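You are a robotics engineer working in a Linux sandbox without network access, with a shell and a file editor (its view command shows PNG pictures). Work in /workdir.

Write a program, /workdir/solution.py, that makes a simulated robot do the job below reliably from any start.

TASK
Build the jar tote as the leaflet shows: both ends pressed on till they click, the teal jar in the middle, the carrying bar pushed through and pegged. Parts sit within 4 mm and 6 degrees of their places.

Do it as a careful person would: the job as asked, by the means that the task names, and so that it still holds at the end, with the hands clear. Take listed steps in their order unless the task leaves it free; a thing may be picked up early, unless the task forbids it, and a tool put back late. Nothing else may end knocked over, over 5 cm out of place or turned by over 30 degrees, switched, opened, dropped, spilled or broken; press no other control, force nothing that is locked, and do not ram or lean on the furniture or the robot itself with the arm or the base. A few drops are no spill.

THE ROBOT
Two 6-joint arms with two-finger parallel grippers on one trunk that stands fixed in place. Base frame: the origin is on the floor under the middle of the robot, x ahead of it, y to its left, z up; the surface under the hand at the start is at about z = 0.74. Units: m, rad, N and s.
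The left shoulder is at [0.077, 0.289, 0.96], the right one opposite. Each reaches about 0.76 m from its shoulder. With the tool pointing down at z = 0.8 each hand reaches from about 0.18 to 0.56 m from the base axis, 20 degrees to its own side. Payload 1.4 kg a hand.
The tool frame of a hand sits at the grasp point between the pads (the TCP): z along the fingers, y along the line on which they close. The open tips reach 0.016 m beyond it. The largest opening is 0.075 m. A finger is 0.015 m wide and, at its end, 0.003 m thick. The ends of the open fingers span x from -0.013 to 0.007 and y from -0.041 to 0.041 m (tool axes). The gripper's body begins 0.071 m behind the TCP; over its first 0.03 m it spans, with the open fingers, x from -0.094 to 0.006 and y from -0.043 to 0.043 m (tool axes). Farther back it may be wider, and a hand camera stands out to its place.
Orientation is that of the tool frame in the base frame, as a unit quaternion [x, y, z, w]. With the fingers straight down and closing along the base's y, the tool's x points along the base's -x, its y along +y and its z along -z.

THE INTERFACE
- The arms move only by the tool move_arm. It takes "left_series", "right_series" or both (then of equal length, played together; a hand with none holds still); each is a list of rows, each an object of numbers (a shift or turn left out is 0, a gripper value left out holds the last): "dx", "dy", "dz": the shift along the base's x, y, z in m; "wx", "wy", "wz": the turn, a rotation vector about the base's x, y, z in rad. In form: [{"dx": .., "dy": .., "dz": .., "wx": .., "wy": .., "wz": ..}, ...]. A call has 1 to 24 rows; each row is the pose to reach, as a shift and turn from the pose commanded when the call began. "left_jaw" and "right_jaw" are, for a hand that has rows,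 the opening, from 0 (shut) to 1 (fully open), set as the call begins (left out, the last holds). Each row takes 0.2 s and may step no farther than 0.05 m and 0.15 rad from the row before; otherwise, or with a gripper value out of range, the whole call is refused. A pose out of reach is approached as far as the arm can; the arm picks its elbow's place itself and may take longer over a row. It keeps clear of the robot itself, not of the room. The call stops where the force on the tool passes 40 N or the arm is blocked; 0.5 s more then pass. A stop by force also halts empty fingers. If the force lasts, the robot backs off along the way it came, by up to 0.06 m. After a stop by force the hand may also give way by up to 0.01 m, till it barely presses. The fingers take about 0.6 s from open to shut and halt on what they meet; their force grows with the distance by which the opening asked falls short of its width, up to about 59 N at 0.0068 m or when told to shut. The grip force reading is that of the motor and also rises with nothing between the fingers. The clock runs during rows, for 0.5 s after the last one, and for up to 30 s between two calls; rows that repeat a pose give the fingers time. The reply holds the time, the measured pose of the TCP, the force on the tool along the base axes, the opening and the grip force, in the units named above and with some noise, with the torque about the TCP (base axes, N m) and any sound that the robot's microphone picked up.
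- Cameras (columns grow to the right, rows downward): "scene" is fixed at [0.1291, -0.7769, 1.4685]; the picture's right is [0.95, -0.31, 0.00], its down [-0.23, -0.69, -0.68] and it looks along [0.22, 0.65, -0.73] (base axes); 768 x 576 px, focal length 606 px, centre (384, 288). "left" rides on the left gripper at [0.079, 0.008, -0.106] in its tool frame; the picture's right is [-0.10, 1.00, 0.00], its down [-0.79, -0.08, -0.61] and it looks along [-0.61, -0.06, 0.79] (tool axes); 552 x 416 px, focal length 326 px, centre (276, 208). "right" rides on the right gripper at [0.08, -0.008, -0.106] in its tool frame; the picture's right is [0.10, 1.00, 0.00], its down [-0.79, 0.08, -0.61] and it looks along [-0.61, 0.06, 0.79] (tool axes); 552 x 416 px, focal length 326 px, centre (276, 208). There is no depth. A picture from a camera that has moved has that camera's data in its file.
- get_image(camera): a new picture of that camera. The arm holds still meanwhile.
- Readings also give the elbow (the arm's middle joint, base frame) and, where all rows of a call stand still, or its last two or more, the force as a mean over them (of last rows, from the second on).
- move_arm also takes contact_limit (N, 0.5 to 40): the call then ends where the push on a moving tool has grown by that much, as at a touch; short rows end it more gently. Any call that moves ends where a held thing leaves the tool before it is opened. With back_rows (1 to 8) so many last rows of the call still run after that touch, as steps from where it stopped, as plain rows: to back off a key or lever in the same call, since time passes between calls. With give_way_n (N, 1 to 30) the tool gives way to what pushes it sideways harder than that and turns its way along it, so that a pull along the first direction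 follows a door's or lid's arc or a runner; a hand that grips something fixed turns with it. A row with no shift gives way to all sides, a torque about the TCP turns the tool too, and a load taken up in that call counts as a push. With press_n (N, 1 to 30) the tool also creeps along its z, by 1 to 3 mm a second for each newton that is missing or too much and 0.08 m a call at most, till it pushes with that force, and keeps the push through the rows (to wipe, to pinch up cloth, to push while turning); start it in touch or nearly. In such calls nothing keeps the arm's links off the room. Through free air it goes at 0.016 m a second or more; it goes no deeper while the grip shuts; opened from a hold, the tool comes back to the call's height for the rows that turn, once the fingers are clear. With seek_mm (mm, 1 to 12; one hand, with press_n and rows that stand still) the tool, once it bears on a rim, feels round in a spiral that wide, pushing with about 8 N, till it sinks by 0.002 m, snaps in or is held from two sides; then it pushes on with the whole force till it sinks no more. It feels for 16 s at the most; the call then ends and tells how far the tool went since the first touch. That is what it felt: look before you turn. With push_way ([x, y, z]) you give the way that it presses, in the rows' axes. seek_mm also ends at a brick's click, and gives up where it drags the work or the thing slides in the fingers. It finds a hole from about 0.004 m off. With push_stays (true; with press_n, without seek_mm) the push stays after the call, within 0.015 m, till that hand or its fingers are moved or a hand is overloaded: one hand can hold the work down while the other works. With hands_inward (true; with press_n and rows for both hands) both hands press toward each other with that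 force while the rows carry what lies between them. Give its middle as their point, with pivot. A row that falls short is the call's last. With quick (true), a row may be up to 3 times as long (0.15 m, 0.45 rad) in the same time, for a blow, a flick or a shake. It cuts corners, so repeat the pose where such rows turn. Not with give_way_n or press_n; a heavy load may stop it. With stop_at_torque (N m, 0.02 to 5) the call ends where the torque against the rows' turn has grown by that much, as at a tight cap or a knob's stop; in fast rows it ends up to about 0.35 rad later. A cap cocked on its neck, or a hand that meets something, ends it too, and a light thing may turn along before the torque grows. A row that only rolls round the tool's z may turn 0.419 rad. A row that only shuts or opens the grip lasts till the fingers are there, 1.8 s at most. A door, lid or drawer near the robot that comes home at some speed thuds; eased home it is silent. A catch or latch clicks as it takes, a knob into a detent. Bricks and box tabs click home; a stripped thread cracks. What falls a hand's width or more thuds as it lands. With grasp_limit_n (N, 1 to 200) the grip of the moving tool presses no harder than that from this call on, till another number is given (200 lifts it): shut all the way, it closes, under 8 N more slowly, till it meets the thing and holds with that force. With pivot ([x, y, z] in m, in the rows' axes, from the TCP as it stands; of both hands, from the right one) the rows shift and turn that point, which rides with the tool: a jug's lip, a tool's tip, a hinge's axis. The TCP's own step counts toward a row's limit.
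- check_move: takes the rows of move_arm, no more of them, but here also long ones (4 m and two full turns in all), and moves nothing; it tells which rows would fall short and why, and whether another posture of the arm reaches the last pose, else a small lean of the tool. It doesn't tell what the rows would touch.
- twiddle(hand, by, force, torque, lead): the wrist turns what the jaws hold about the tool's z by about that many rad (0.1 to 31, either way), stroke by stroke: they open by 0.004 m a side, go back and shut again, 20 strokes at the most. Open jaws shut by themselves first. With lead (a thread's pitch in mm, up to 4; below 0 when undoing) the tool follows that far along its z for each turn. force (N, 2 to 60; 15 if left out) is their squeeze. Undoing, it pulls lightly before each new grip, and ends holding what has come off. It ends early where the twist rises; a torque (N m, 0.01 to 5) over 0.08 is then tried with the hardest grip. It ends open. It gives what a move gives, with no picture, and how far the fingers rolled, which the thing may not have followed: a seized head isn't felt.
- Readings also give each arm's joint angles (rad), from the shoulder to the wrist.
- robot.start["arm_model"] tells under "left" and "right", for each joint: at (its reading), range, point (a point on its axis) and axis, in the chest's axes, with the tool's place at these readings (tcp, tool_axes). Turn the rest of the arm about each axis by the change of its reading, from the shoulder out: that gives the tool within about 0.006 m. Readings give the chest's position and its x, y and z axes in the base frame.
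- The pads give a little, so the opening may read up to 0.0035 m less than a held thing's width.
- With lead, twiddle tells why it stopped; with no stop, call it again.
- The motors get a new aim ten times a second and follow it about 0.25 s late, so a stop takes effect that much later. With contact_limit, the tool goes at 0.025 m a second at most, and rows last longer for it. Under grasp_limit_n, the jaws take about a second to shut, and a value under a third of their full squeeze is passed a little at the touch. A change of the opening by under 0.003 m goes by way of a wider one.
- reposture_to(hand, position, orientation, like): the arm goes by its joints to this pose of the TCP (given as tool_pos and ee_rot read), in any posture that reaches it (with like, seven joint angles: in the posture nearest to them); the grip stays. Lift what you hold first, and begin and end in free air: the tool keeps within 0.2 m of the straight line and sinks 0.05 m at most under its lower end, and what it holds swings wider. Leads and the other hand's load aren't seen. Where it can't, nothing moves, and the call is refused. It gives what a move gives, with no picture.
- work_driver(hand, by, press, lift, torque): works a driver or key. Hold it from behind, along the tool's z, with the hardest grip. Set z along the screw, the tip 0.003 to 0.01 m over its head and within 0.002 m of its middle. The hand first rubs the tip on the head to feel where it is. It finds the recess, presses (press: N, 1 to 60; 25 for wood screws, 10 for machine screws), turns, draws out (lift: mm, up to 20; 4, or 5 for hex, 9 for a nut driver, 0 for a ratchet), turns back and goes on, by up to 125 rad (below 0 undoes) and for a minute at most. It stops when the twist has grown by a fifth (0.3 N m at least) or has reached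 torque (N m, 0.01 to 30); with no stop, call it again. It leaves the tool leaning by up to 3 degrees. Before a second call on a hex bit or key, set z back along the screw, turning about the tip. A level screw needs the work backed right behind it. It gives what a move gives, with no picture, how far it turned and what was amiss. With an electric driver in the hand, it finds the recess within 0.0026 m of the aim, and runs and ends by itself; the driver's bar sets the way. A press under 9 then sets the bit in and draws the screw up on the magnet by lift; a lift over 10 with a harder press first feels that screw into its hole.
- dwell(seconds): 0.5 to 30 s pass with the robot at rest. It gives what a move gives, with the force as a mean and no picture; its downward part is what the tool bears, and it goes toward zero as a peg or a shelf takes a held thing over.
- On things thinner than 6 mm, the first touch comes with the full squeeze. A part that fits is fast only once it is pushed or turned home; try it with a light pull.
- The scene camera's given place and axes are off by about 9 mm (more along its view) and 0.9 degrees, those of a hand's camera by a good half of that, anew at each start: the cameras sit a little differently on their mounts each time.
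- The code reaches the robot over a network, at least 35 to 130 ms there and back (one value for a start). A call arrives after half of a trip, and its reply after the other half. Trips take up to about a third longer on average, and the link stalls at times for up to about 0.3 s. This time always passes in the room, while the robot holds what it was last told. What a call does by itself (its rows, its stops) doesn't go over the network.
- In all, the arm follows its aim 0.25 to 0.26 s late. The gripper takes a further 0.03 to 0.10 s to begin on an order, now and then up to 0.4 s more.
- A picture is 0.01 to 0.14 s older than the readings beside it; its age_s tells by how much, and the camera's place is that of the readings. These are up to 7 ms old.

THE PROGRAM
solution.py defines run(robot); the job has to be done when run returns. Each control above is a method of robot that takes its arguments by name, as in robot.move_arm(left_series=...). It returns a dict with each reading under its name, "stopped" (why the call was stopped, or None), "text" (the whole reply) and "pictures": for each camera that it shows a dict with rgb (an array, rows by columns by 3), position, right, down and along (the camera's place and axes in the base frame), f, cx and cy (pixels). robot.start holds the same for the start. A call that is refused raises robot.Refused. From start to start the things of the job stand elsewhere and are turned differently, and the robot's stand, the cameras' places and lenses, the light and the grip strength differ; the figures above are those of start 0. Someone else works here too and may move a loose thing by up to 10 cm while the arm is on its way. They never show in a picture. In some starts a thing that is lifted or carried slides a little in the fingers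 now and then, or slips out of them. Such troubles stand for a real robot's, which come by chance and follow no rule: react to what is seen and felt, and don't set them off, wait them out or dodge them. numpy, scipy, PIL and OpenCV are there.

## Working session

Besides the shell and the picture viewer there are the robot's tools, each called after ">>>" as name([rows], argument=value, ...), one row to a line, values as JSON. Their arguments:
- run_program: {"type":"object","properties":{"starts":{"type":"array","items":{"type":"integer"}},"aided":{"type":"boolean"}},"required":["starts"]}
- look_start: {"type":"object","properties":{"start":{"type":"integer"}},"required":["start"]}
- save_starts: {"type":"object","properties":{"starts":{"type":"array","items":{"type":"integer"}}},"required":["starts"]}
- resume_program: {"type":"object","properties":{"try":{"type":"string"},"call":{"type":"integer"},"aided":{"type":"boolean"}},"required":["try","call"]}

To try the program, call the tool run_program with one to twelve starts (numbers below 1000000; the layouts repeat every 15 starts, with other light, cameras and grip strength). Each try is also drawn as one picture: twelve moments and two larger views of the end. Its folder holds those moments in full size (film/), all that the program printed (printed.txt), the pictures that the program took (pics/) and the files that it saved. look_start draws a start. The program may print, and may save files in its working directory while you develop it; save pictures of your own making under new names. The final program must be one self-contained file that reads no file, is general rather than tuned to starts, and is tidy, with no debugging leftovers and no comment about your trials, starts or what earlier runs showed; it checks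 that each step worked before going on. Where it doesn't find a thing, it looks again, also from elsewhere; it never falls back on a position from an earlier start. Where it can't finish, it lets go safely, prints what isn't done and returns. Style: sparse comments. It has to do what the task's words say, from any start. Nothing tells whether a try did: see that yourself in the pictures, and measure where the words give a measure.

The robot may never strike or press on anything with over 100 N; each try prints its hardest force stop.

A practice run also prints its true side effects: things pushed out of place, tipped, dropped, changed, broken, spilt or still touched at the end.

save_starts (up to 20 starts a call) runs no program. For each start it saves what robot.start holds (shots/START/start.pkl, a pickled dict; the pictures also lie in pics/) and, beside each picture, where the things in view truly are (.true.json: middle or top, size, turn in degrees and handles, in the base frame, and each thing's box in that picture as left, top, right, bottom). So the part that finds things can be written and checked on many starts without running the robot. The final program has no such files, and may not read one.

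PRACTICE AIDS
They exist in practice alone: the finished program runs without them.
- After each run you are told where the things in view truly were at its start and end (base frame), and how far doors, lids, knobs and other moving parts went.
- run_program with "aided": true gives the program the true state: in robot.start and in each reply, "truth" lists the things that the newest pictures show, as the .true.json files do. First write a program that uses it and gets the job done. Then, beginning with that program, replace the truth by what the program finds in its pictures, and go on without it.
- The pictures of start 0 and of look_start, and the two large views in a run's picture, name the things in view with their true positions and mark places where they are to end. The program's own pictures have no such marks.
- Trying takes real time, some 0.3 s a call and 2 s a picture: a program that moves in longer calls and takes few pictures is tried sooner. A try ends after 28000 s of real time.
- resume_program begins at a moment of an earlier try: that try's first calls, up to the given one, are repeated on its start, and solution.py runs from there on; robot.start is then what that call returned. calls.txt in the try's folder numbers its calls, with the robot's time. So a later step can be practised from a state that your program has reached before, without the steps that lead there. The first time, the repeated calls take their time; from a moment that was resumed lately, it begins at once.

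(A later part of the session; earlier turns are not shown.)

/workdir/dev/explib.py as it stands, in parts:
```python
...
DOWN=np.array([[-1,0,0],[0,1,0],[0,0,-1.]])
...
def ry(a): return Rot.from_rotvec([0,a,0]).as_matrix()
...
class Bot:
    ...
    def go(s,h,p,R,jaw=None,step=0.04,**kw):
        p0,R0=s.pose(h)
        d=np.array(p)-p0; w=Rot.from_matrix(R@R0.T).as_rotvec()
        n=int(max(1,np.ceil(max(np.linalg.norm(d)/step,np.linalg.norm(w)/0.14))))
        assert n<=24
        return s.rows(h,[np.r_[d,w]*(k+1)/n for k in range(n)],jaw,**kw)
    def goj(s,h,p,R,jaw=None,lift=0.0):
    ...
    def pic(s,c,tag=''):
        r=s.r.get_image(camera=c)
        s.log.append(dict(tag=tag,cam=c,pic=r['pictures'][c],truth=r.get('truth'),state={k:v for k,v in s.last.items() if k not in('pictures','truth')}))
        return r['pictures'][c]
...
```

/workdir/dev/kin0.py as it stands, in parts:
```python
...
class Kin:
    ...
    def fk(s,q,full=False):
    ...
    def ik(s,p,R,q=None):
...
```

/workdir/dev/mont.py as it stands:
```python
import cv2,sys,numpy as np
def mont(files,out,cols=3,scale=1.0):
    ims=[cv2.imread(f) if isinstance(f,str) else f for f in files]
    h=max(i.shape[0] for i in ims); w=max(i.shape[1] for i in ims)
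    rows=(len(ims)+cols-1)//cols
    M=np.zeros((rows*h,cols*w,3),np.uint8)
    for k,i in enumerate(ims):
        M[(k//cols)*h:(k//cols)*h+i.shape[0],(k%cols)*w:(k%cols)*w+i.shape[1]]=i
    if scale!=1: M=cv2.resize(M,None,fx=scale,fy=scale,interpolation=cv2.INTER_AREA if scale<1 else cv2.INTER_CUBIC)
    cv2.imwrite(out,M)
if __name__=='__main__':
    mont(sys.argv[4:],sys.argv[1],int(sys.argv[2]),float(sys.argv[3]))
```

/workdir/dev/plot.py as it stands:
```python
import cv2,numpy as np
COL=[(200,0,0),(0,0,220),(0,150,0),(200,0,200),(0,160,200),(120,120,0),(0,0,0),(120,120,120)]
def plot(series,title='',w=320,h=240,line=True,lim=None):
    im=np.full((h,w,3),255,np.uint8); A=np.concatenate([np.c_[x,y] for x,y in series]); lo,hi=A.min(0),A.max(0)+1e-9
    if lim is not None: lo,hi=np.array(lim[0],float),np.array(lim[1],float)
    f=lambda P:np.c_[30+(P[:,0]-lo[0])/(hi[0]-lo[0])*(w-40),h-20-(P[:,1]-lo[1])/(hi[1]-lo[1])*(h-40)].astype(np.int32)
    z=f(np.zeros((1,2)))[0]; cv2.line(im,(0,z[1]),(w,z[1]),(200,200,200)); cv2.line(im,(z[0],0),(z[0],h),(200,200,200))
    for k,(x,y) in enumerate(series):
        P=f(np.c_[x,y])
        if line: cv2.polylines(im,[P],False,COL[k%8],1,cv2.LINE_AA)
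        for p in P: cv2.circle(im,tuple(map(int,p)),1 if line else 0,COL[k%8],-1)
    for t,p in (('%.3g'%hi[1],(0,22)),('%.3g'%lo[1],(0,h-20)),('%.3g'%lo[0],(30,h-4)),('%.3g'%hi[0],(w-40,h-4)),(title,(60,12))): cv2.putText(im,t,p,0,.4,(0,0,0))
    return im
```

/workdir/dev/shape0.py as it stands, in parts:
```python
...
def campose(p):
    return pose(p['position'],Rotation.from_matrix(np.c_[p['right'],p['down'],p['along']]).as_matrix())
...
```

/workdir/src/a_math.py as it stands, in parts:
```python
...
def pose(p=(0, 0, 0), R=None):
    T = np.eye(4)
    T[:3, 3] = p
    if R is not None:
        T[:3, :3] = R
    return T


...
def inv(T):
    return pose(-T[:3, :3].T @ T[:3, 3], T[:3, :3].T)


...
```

View /workdir/dev/m1.png

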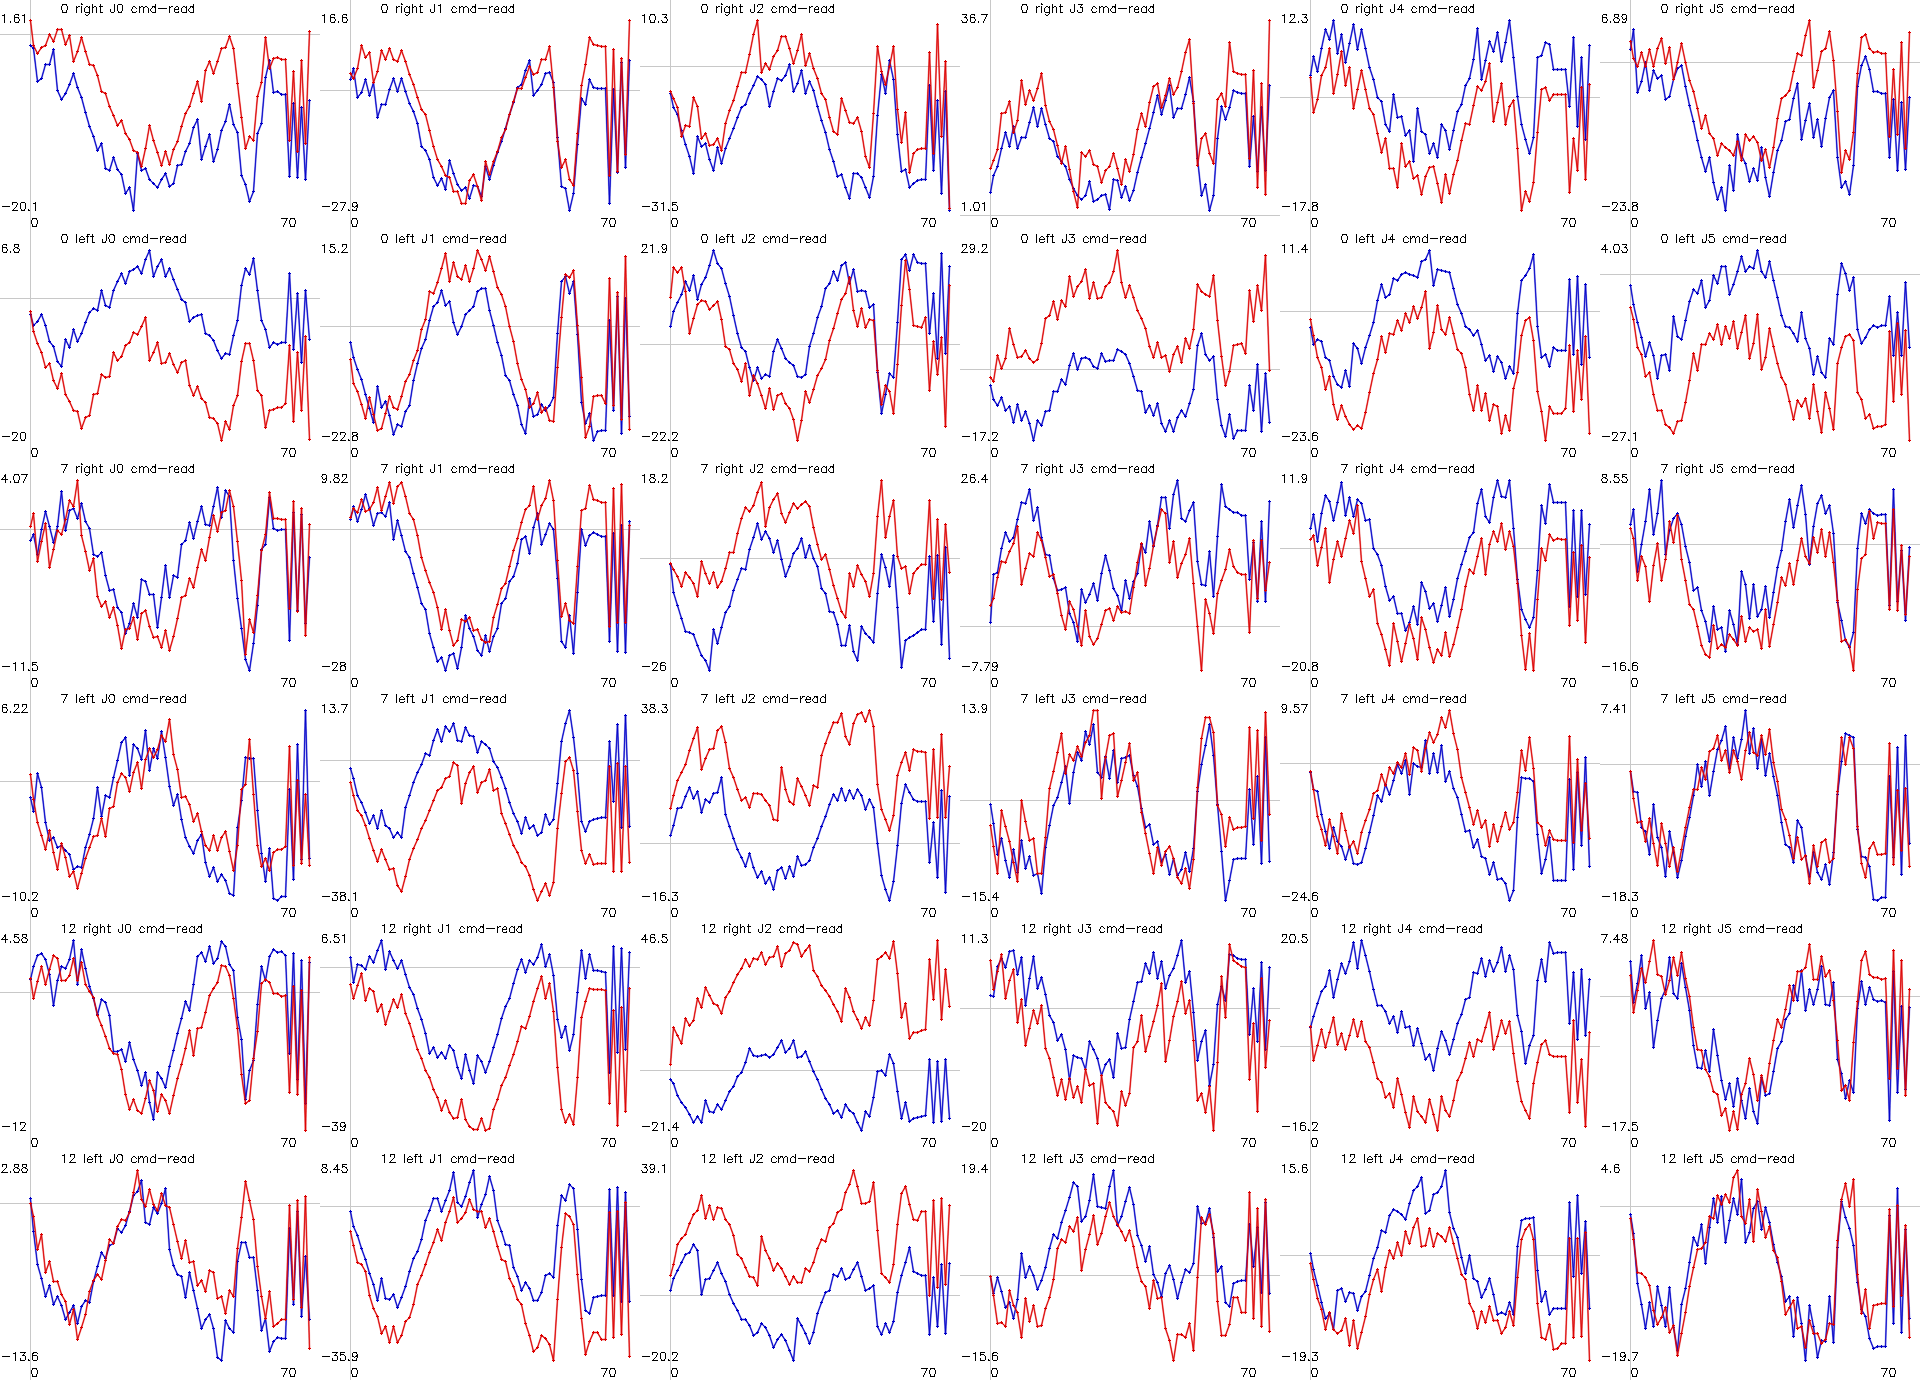

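```bash
cd /workdir/dev; export OMP_NUM_THREADS=1 OPENBLAS_NUM_THREADS=1; cat > fr2.py <<'E'
from shape0 import *
from kin0 import Kin,J
import pickle
np.set_printoptions(precision=1,suppress=True,linewidth=200,formatter={'float':lambda v:'%5.1f'%v})
d0=pickle.load(open('/workdir/shots/0/start.pkl','rb'))
for st,h in ((12,'right'),):
    O=pickle.load(open(f'/workdir/runs/006_start{st}/log.pkl','rb')); n=len(O)//2
    k=Kin(d0,h); Ts=[pose(r[h+'_tool_pos'],Rotation.from_quat(r[h+'_ee_rot']).as_matrix()) for q,r,_ in O]
    Ms=[inv(T)@campose(o[2][h]) for T,o in zip(Ts[:n],O)]
    M=pose(np.mean([m[:3,3] for m in Ms],0),Rotation.from_matrix([m[:3,:3] for m in Ms]).mean().as_matrix())
    Ts=[campose(o[2][h])@inv(M) for o in O[:n]]
    Q=np.array([k.ik(T[:3,3],T[:3,:3],o[0][h])[0] for T,o in zip(Ts,O)]); C=np.array([o[0][h] for o in O[:n]])
    for i in range(1,n): print((C[i]-C[i-1])[1:2]*1000,(Q[i]-Q[i-1])*1000,(C[i]-Q[i])*1000,np.array(O[i][1][h+'_force']),'%.1f'%(O[i][1]['time']-O[i-1][1]['time']))
E
python3 fr2.py
```

```text
[  3.0] [ -0.0   8.2  -0.3   1.7   0.0   6.0] [  2.0  -2.6  -6.2   3.2   6.2  -0.2] [ -1.6  -0.7  -0.3] 0.9
[  3.0] [  0.3   0.0  -0.1  -0.0  -0.0   0.3] [  3.2   0.4  -9.1   6.2   9.2   2.5] [ -1.2  -1.3   0.3] 1.0
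[  3.0] [  1.4   2.9  -0.9   1.5   1.2   0.5] [  3.3   0.4 -11.3   7.7  11.0   5.0] [ -2.4  -1.2   0.2] 1.0
[  3.0] [  4.0   3.2  -0.1   3.1   3.0   9.7] [  0.9   0.3 -14.1   7.6  11.0  -1.7] [ -1.2  -1.6   0.6] 0.9
[  3.0] [ -0.0  -0.0   0.0  -0.1  -0.5  -0.2] [  2.4   3.3 -17.2  10.7  14.4   1.5] [ -2.1  -0.7   0.0] 1.0
[  3.0] [  3.5   5.9  -2.7   5.1   6.9  10.3] [  0.4   0.3 -17.4   8.5  10.6  -5.8] [ -1.4  -1.6   0.3] 0.9
[  3.0] [  0.3   0.5  -4.5   6.3   0.1   0.0] [  1.6   2.8 -15.9   5.3  13.5  -2.8] [ -3.4  -1.0  -0.5] 1.0
[  3.0] [  0.0  -0.1   0.0  -0.1   0.0  -0.0] [  3.0   5.9 -18.9   8.4  16.5   0.2] [ -2.6  -0.4  -0.4] 1.0
[  3.0] [  2.6   8.2  -9.0   8.8   5.9   1.6] [  2.0   0.7 -12.9   2.6  13.5   1.6] [ -1.9  -1.8  -0.4] 1.0
[  3.0] [  0.2   0.4  -0.6   0.0  -0.0   0.1] [  3.2   3.3 -15.3   5.5  16.5   4.4] [ -3.1  -0.9  -0.6] 1.2
[  3.0] [  0.3   5.8  -4.5   0.7  -0.1   6.4] [  4.5   0.5 -13.8   7.8  19.6   1.0] [ -2.0  -1.2   0.0] 0.9
[  3.0] [  4.9   2.6  -4.1   8.3   5.9   3.6] [  1.1   0.9 -12.7   2.5  16.7   0.5] [ -2.3  -1.4  -0.6] 1.0
[  3.0] [ -0.2   1.4  -1.2   1.0   0.1  -0.1] [  2.8   2.5 -14.5   4.5  19.7   3.6] [ -2.5  -1.2  -0.8] 0.9
[ -3.0] [ -0.1   0.2  -0.4  -0.0   0.0  -0.1] [  1.4  -0.7 -11.1   1.5  16.7   0.7] [ -1.4  -1.2  -1.1] 1.0
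[ -3.0] [  0.3   0.0  -0.1  -0.0   0.0   0.2] [ -0.5  -3.8  -8.0  -1.4  13.6  -2.6] [ -2.0  -1.5   0.0] 1.0
[ -3.0] [ -1.1  -0.3   0.2  -0.6  -1.1  -0.5] [ -0.9  -6.5  -5.2  -3.8  11.7  -5.1] [ -1.8  -0.4   0.1] 1.0
[ -3.0] [ -0.1   0.3  -0.4   0.0   0.0  -0.1] [ -2.3  -9.7  -1.8  -6.9   8.7  -8.0] [ -1.7  -0.3  -1.0] 1.0
[ -3.0] [ -3.6   0.2   0.5  -3.8  -2.1  -1.3] [ -0.2 -12.9   0.7  -6.0   7.7  -9.7] [  1.7   1.3  -0.3] 0.9
[ -3.0] [ -0.7  -0.7   0.4  -1.2  -1.1  -5.2] [ -1.0 -15.2   3.2  -7.9   5.8  -7.5] [  2.1   0.6   0.5] 1.0
[ -3.0] [ -0.0   0.1  -0.0   0.1   0.0   0.1] [ -2.5 -18.3   6.3 -11.0   2.8 -10.5] [  0.7   0.4  -0.4] 0.9
[ -3.0] [  0.6  -2.2   5.4  -8.6  -5.1  -7.1] [ -4.6 -19.1   3.8  -5.4   4.8  -6.4] [  4.8   1.3   0.0] 1.1
[ -3.0] [ -0.7  -1.5   3.2  -1.8  -0.4  -0.3] [ -5.5 -20.6   3.7  -6.6   2.2  -9.1] [  1.7   0.8   1.0] 1.0
[ -3.0] [ -1.3  -4.8   3.6  -3.2  -6.3  -1.9] [ -5.7 -18.9   3.1  -6.4   5.5 -10.2] [  4.5   1.6   0.1] 1.0
[ -3.0] [ -0.4   0.1   0.1   0.1  -0.4  -0.3] [ -6.8 -22.0   6.0  -9.6   2.9 -12.9] [  3.0   1.0   0.7] 1.0
[ -3.0] [ -2.7  -6.2   4.5  -6.8  -2.6  -1.8] [ -5.5 -18.8   4.5  -5.8   2.5 -14.1] [  1.4   2.8   1.0] 1.0
[ -3.0] [ -0.3  -0.5   0.6  -0.1   0.0  -0.1] [ -6.8 -21.4   6.9  -8.7  -0.6 -17.1] [  1.0   0.6   0.9] 0.9
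[ -3.0] [ -1.1   1.0   1.9  -3.9  -6.3  -8.1] [ -7.2 -25.4   7.9  -7.8   2.7 -12.0] [  1.5   1.9   0.5] 1.0
[ -3.0] [  0.1  -0.3   0.4  -0.0  -0.0   0.1] [ -8.8 -28.1  10.5 -10.7  -0.3 -15.1] [  1.9   1.6   0.2] 1.0
[ -3.0] [ -1.9  -9.0   7.3  -6.0   0.2  -0.5] [ -8.3 -22.0   6.2  -7.7  -3.5 -17.5] [  2.4   1.0   1.5] 1.0
[ -3.0] [ -2.0  -0.7   2.7  -3.3  -6.1  -9.0] [ -7.8 -24.4   6.6  -7.4  -0.4 -11.5] [  1.5   1.9  -0.3] 1.1
[ -3.0] [ -0.0   0.1  -0.0   0.1   0.0   0.1] [ -9.3 -27.4   9.6 -10.5  -3.4 -14.5] [  3.7   0.5   0.2] 1.0
[ -3.0] [ -5.1 -11.1  11.4 -10.9  -6.7  -3.0] [ -5.7 -19.3   1.2  -2.6   0.3 -14.5] [  3.0   2.0   0.9] 1.0
[ -3.0] [ -0.7  -0.1   0.0   0.0  -6.5  -8.4] [ -6.5 -22.1   4.2  -5.6   3.8  -9.1] [  1.6   1.2   0.9] 0.9
[ -3.0] [  0.1   0.1  -0.0  -1.5   0.1   0.2] [ -8.1 -25.3   7.3  -7.1   0.7 -12.3] [  2.2   0.9   0.5] 1.0
[ -3.0] [ -3.7  -6.6   8.6  -9.3  -1.0  -1.7] [ -5.9 -21.6   1.7  -0.7  -1.2 -13.6] [  2.2   1.1   0.6] 1.0
[  3.0] [  0.3  -0.1  -0.1   0.6  -0.1   0.5] [ -4.7 -18.6  -1.3   1.6   1.8 -11.1] [  1.1   1.0  -1.0] 0.9
[  3.0] [ -0.1   0.5  -0.2  -0.2  -0.0  -0.1] [ -3.1 -16.1  -4.1   4.8   4.9  -8.0] [  0.9   1.3  -1.0] 1.0
[  3.0] [  0.3  -0.2  -0.4   2.8   0.8  -0.1] [ -1.9 -12.9  -6.7   5.0   7.0  -4.8] [  0.6  -0.1  -0.2] 1.0
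[  3.0] [ -0.0  -0.1   0.0  -0.1  -0.0   0.1] [ -0.4  -9.8  -9.7   8.1  10.1  -1.9] [ -0.4   0.0  -0.2] 1.0
[  3.0] [  0.6   0.2  -0.5   5.2   1.7   2.8] [  0.5  -7.1 -12.1   5.8  11.3  -1.7] [ -1.0   0.0  -0.1] 1.0
[  3.0] [  1.6   0.2  -0.2   0.1   0.4   0.1] [  0.4  -4.2 -14.9   8.7  13.9   1.2] [ -1.5  -0.6  -0.6] 0.9
[  3.0] [ -0.1   0.7  -4.4   7.1   1.9   4.3] [  2.0  -1.9 -13.6   4.6  15.0  -0.0] [ -1.8  -0.5  -1.0] 1.0
[  3.0] [ -0.0  -0.2  -0.2   0.3   0.1   0.1] [  3.5   1.3 -16.3   7.3  18.0   2.9] [ -2.3  -0.5  -0.3] 1.0
[  3.0] [  1.7   7.2  -8.9   8.1   7.5   7.9] [  3.3  -2.9 -10.4   2.2  13.5  -2.0] [ -3.4  -2.0   0.9] 1.0
[  3.0] [  0.9  -0.3   0.2  -0.3  -0.0   0.3] [  3.9   0.4 -13.6   5.6  16.5   0.7] [ -2.2  -1.7  -0.2] 0.9
[  3.0] [  4.2   5.1  -2.3   4.7   6.9   4.5] [  1.2  -1.6 -14.3   3.8  12.6  -0.8] [ -2.6  -2.1  -0.8] 1.0
[  3.0] [ -0.1   0.2  -0.3  -0.2  -0.3  -0.2] [  2.8   1.2 -17.0   7.0  16.0   2.4] [ -2.3  -0.5  -0.9] 1.0
[  3.0] [  0.0  -0.1   0.0  -0.1   0.0  -0.0] [  4.3   4.3 -20.0  10.1  18.9   5.5] [ -2.7  -1.6  -0.3] 0.9
[  3.0] [  1.4   6.9  -9.5   9.8   7.2   9.2] [  4.4   0.4 -13.5   3.3  14.7  -0.7] [ -2.4  -1.2  -1.0] 1.0
[  3.0] [  2.9  -0.4   1.8  -1.4  -0.1   2.5] [  3.0   3.8 -18.3   7.7  17.8  -0.3] [ -2.7  -0.8  -0.5] 1.0
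[  3.0] [  3.5   7.8 -10.0   9.5   5.8   1.6] [  0.9  -0.9 -11.3   1.2  15.0   1.1] [ -2.8  -1.7  -0.9] 0.9
[-12.0] [ -3.1  -0.9   1.5  -3.0  -2.3  -1.2] [ -1.9 -12.0  -0.8  -7.8   5.3  -9.7] [  0.9   0.7  -0.7] 1.0
[-12.0] [ -3.2  -7.4  11.5 -14.1  -8.8 -12.4] [ -4.7 -16.6  -0.3  -5.7   2.1  -9.3] [  3.9   2.5   0.3] 1.0
[-12.0] [ -2.9 -12.9  11.7 -12.8  -7.8  -8.7] [ -7.8 -15.7   0.0  -4.9  -2.2 -12.6] [  2.4   0.9   1.2] 0.9
[-12.0] [ -6.6  -9.7   9.2  -6.3 -13.5 -13.4] [ -7.2 -18.0   2.9 -10.7  -0.7 -11.2] [  2.9   0.3   0.7] 1.0
[-12.0] [ -6.6 -12.2  10.8 -11.8 -14.0  -9.5] [ -6.6 -17.8   4.0 -10.9   1.4 -13.7] [  2.4   1.3   1.5] 1.0
[ 12.0] [  1.0   0.3  -0.2   0.5   0.9   0.6] [ -1.6  -6.1  -7.8   0.5  12.4  -2.2] [  0.2   0.5  -0.3] 1.1
[ 12.0] [  2.8   2.3  -3.1   9.8   8.3   7.4] [  1.6   3.6 -16.7   2.7  16.2   2.4] [ -2.3  -1.1  -0.3] 0.9
[ 12.0] [  6.1  18.4 -16.3  12.5  14.7  14.6] [  1.5  -2.8 -12.4   2.2  13.5  -0.2] [ -1.9  -0.8  -0.1] 1.0
[ 12.0] [  4.6   7.9  -7.6   6.2   6.8  11.9] [  2.9   1.3 -16.8   8.0  18.7  -0.1] [ -3.1  -1.8  -1.5] 1.1
[ 12.0] [  4.6  14.1 -12.5  12.2  13.0  11.8] [  4.3  -0.8 -16.3   7.8  17.7   0.1] [ -3.9  -1.1  -1.5] 0.9
[  0.0] [  0.3   0.0  -0.1  -0.1  -0.1   0.2] [  3.9  -0.8 -16.2   7.9  17.8  -0.1] [ -2.2  -0.9  -0.9] 1.0
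[  0.0] [ -0.0   0.2  -0.7   0.4   0.0  -0.2] [  4.0  -1.0 -15.5   7.5  17.7   0.0] [ -1.8  -1.3   0.3] 1.0
[  0.0] [  0.0  -0.1   0.0  -0.1   0.0  -0.1] [  3.9  -0.9 -15.6   7.6  17.7   0.1] [ -2.1  -0.8  -0.3] 0.9
[-30.0] [ -4.5  -7.0  13.0 -20.4 -15.7 -13.1] [ -6.5 -23.9   1.4  -2.0   3.4 -16.8] [  2.1   1.6  -0.2] 1.2
[ 30.0] [  5.1   1.9 -10.4  25.1  19.5  10.2] [  3.4   4.2 -18.2   2.9  14.0   3.0] [ -3.3  -0.7  -0.8] 1.2
[-30.0] [ -5.9  -8.6   9.6 -21.8 -18.4 -17.6] [ -5.6 -17.2   2.2  -5.2   2.4  -9.5] [  2.6   0.8  -0.6] 1.3
[ 30.0] [  6.2   9.7 -11.1  18.4  16.6  21.5] [  3.1   3.0 -16.6   6.4  15.8  -1.0] [ -2.9  -1.7  -0.2] 1.2
[-60.0] [-16.7 -38.1  41.3 -49.2 -45.8 -48.3] [-10.1 -18.9   2.1  -4.4   1.6 -12.7] [  1.9   1.8   1.1] 1.1
[ 60.0] [ 18.0  38.5 -43.6  51.8  49.2  47.6] [  1.9   2.6 -14.3   3.7  12.3  -0.2] [ -4.6  -1.8  -0.3] 1.2
```

```bash
cd /workdir; cat > solution.py <<'E'
import sys; sys.path.insert(0,'/workdir/dev')
from explib import *
from shape0 import campose,pose,inv
def run(robot):
    b=Bot(robot); out=[]; rng=np.random.default_rng(0)
    K=b.kin
    b.go('left',[0.3,0.3,.96],DOWN); b.go('right',[0.3,-0.3,.96],DOWN)
    for h,sg in (('left',1),('right',-1)):
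        b.goj(h,[.36,sg*.14,.88+(.08 if h=='left' else 0)],ry(-.1)@DOWN)
    M={h:inv(pose(*b.pose(h)))@campose(b.pic(h)) for h in K}
    def read():
        o={}
        for h in K:
            T=campose(robot.get_image(camera=h)['pictures'][h])@inv(M[h]); o[h]=K[h].ik(T[:3,3],T[:3,:3],b.q(h))[0]
        return o
    q=read()
    def send(path):
        a={}
        for h in K:
            p0,R0=K[h].fk(q[h]); a[h+'_series']=[]
            for c in path[h]:
                p1,R1=K[h].fk(c); v=np.r_[p1-p0,Rot.from_matrix(R1@R0.T).as_rotvec()]
                a[h+'_series'].append(dict(zip(('dx','dy','dz','wx','wy','wz'),map(float,v))))
            q[h]=path[h][-1]
        b.last=robot.move_arm(**a)
    S=np.array([.6,1,-1,1,1,1]); lag={h:[] for h in K}
    for d in (.06,-.06,.06,-.06):
        send({h:[q[h]+S*d*f for f in (.33,.67,1,1)] for h in K}); r=read()
        for h in K: lag[h].append(q[h]-r[h])
    mid={h:np.mean(lag[h],0) for h in K}
    for h in K: print(h,np.array(lag[h])*1000)
    D=np.array([6,14,10,8,8,8])*.001; r0=dict(r)
    for t in range(110):
        A={h:D*rng.uniform(.9,3.2,6)*np.where(r[h]+rng.normal(0,.01,6)>r0[h],-1,1)*(rng.random(6)<.6) for h in K}
        c={h:r[h]+mid[h] for h in K}
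        send({h:[c[h],c[h]+A[h],c[h],c[h]] for h in K}); r2=read()
        out.append({h:(A[h],r2[h]-r[h]) for h in K}); r=r2
    pickle.dump(out,open('log.pkl','wb'))
E
```

```text
(no output)
```

>>> run_program(starts=[0,7], aided=true)

```text
start 0: the program ran to its end; ended at 177 s after 350 calls; force stops 0; side effects: none; picture: runs/007_start0/film.png
truly, at the start (base frame, m): tote floor middle [0.384, -0.024, 0.751], turned -91.0 degrees; turned peg middle [0.24, -0.507, 0.766], turned 113.0 degrees; turned peg middle [0.31, -0.492, 0.766], turned 152.0 degrees; side slat middle [0.481, -0.038, 0.754], turned -93.0 degrees; side slat middle [0.293, 0.004, 0.754], turned -90.0 degrees; side slat middle [0.237, 0.205, 0.754], turned -94.0 degrees; side slat middle [0.396, 0.268, 0.754], turned 96.0 degrees; painted jar middle [0.447, -0.324, 0.77], turned -41.0 degrees; painted jar middle [0.257, -0.313, 0.77], turned 3.0 degrees; painted jar middle [0.33, -0.315, 0.77], turned -101.0 degrees; carrying bar middle [0.402, -0.235, 0.748], turned -5.0 degrees; tote end middle [0.519, 0.258, 0.833], turned -99.0 degrees; tote end middle [0.508, 0.189, 0.833], turned -99.0 degrees; slotted stand middle [0.513, 0.224, 0.758], turned -99.0 degrees; peg block middle [0.295, -0.405, 0.754], turned -90.0 degrees; leaflet middle [0.713, 0.013, 0.873], turned -87.0 degrees
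truly, at the end (base frame, m): tote floor middle [0.384, -0.024, 0.751], turned -91.0 degrees; turned peg middle [0.24, -0.507, 0.766], turned 113.0 degrees; turned peg middle [0.31, -0.492, 0.766], turned 152.0 degrees; side slat middle [0.481, -0.038, 0.754], turned -93.0 degrees; side slat middle [0.293, 0.004, 0.754], turned -90.0 degrees; side slat middle [0.237, 0.205, 0.754], turned -94.0 degrees; side slat middle [0.396, 0.268, 0.754], turned 96.0 degrees; painted jar middle [0.447, -0.324, 0.77], turned -41.0 degrees; painted jar middle [0.257, -0.313, 0.77], turned 3.0 degrees; painted jar middle [0.33, -0.315, 0.77], turned -101.0 degrees; carrying bar middle [0.402, -0.235, 0.748], turned -5.0 degrees; tote end middle [0.519, 0.258, 0.833], turned -99.0 degrees; tote end middle [0.508, 0.189, 0.833], turned -99.0 degrees; slotted stand middle [0.513, 0.224, 0.758], turned -99.0 degrees; peg block middle [0.295, -0.405, 0.754], turned -90.0 degrees; leaflet middle [0.713, 0.013, 0.873], turned -87.0 degrees
left [[  2.4982   5.1819 -12.087    8.3238   0.3061   1.304 ]
 [ -4.028  -16.2922  -1.4974  -0.5291 -10.9352  -3.7046]
 [  3.4933   4.2278 -11.2197   5.4901   3.9302   5.4398]
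 [-10.0302 -13.2467   0.8579  -5.1542 -18.3896 -11.1517]]
right [[ -5.967    0.0407  -2.6596  16.2115  -4.5708  -5.7439]
 [-18.4624 -26.2146  10.6796   9.809  -20.5151 -24.0752]
 [ -7.0047  -2.8037  -5.9373  19.1591  -5.2754 -10.217 ]
 [-18.3027 -23.5828   5.4578  13.223  -19.4124 -27.4142]]

start 7: the program ran to its end; ended at 200 s after 350 calls; force stops 0; side effects: none; picture: runs/007_start7/film.png
truly, at the start (base frame, m): tote floor middle [0.368, 0.015, 0.751], turned -88.0 degrees; turned peg middle [0.39, -0.306, 0.766], turned 72.0 degrees; turned peg middle [0.213, -0.256, 0.766], turned 147.0 degrees; side slat middle [0.591, -0.016, 0.754], turned -82.0 degrees; side slat middle [0.527, 0.064, 0.754], turned -83.0 degrees; side slat middle [0.246, 0.156, 0.754], turned -94.0 degrees; side slat middle [0.305, 0.392, 0.754], turned 98.0 degrees; painted jar middle [0.535, -0.219, 0.77], turned 97.0 degrees; painted jar middle [0.28, -0.214, 0.77], turned -10.0 degrees; painted jar middle [0.444, -0.239, 0.77], turned -130.0 degrees; carrying bar middle [0.398, -0.147, 0.748], turned 0.0 degrees; tote end middle [0.427, 0.333, 0.833], turned -79.0 degrees; tote end middle [0.441, 0.264, 0.833], turned -79.0 degrees; slotted stand middle [0.434, 0.299, 0.758], turned -79.0 degrees; peg block middle [0.295, -0.305, 0.754], turned -90.0 degrees
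truly, at the end (base frame, m): tote floor middle [0.368, 0.015, 0.751], turned -88.0 degrees; turned peg middle [0.39, -0.306, 0.766], turned 72.0 degrees; turned peg middle [0.213, -0.256, 0.766], turned 147.0 degrees; side slat middle [0.591, -0.016, 0.754], turned -82.0 degrees; side slat middle [0.527, 0.064, 0.754], turned -83.0 degrees; side slat middle [0.246, 0.156, 0.754], turned -94.0 degrees; side slat middle [0.305, 0.392, 0.754], turned 98.0 degrees; painted jar middle [0.535, -0.219, 0.77], turned 97.0 degrees; painted jar middle [0.28, -0.214, 0.77], turned -10.0 degrees; painted jar middle [0.444, -0.239, 0.77], turned -130.0 degrees; carrying bar middle [0.398, -0.147, 0.748], turned 0.0 degrees; tote end middle [0.427, 0.333, 0.833], turned -79.0 degrees; tote end middle [0.441, 0.264, 0.833], turned -79.0 degrees; peg block middle [0.295, -0.305, 0.754], turned -90.0 degrees; slotted stand middle [0.434, 0.299, 0.758], turned -79.0 degrees; small pink t-shirt middle [0.372, -0.506, 0.766]
left [[  0.6433  -0.9554   4.6229   7.1231  -3.7308   4.9009]
 [ -7.2079 -22.4685  20.3037  -2.179  -15.3397 -10.2111]
 [ -0.1802   1.6331   2.2989  10.7773  -0.9496   2.4225]
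 [ -9.7538 -19.8065  22.859   -4.1182 -17.4296 -17.0869]]
right [[ -2.6693  -1.2182  -2.8014  17.6468  -4.9633   0.6402]
 [ -8.0045 -27.1362  19.8074   3.4622 -14.4211 -15.3174]
 [  1.3672  -7.6241   4.6587  15.2802  -0.6716  -0.3868]
 [ -8.1113 -22.6166  10.8576  11.2644 -17.6089 -13.5822]]
```

```bash
cd /workdir/dev; cat > fr3.py <<'E'
import pickle,numpy as np
from plot import plot
from mont import mont
ims=[]
for st in (0,7):
    O=pickle.load(open(f'/workdir/runs/007_start{st}/log.pkl','rb'))
    for h in ('right','left'):
        A=np.array([o[h][0] for o in O])*1000; D=np.array([o[h][1] for o in O])*1000
        for j in range(6):
            im=plot([(A[:,j],D[:,j])]*1,f'{st} {h} J{j}',320,260,line=False); 
            import cv2
            ims.append(cv2.erode(im,np.ones((2,2))))
mont(ims,'m1.png',6)
E
python3 fr3.py
```

```text
(no output)
```

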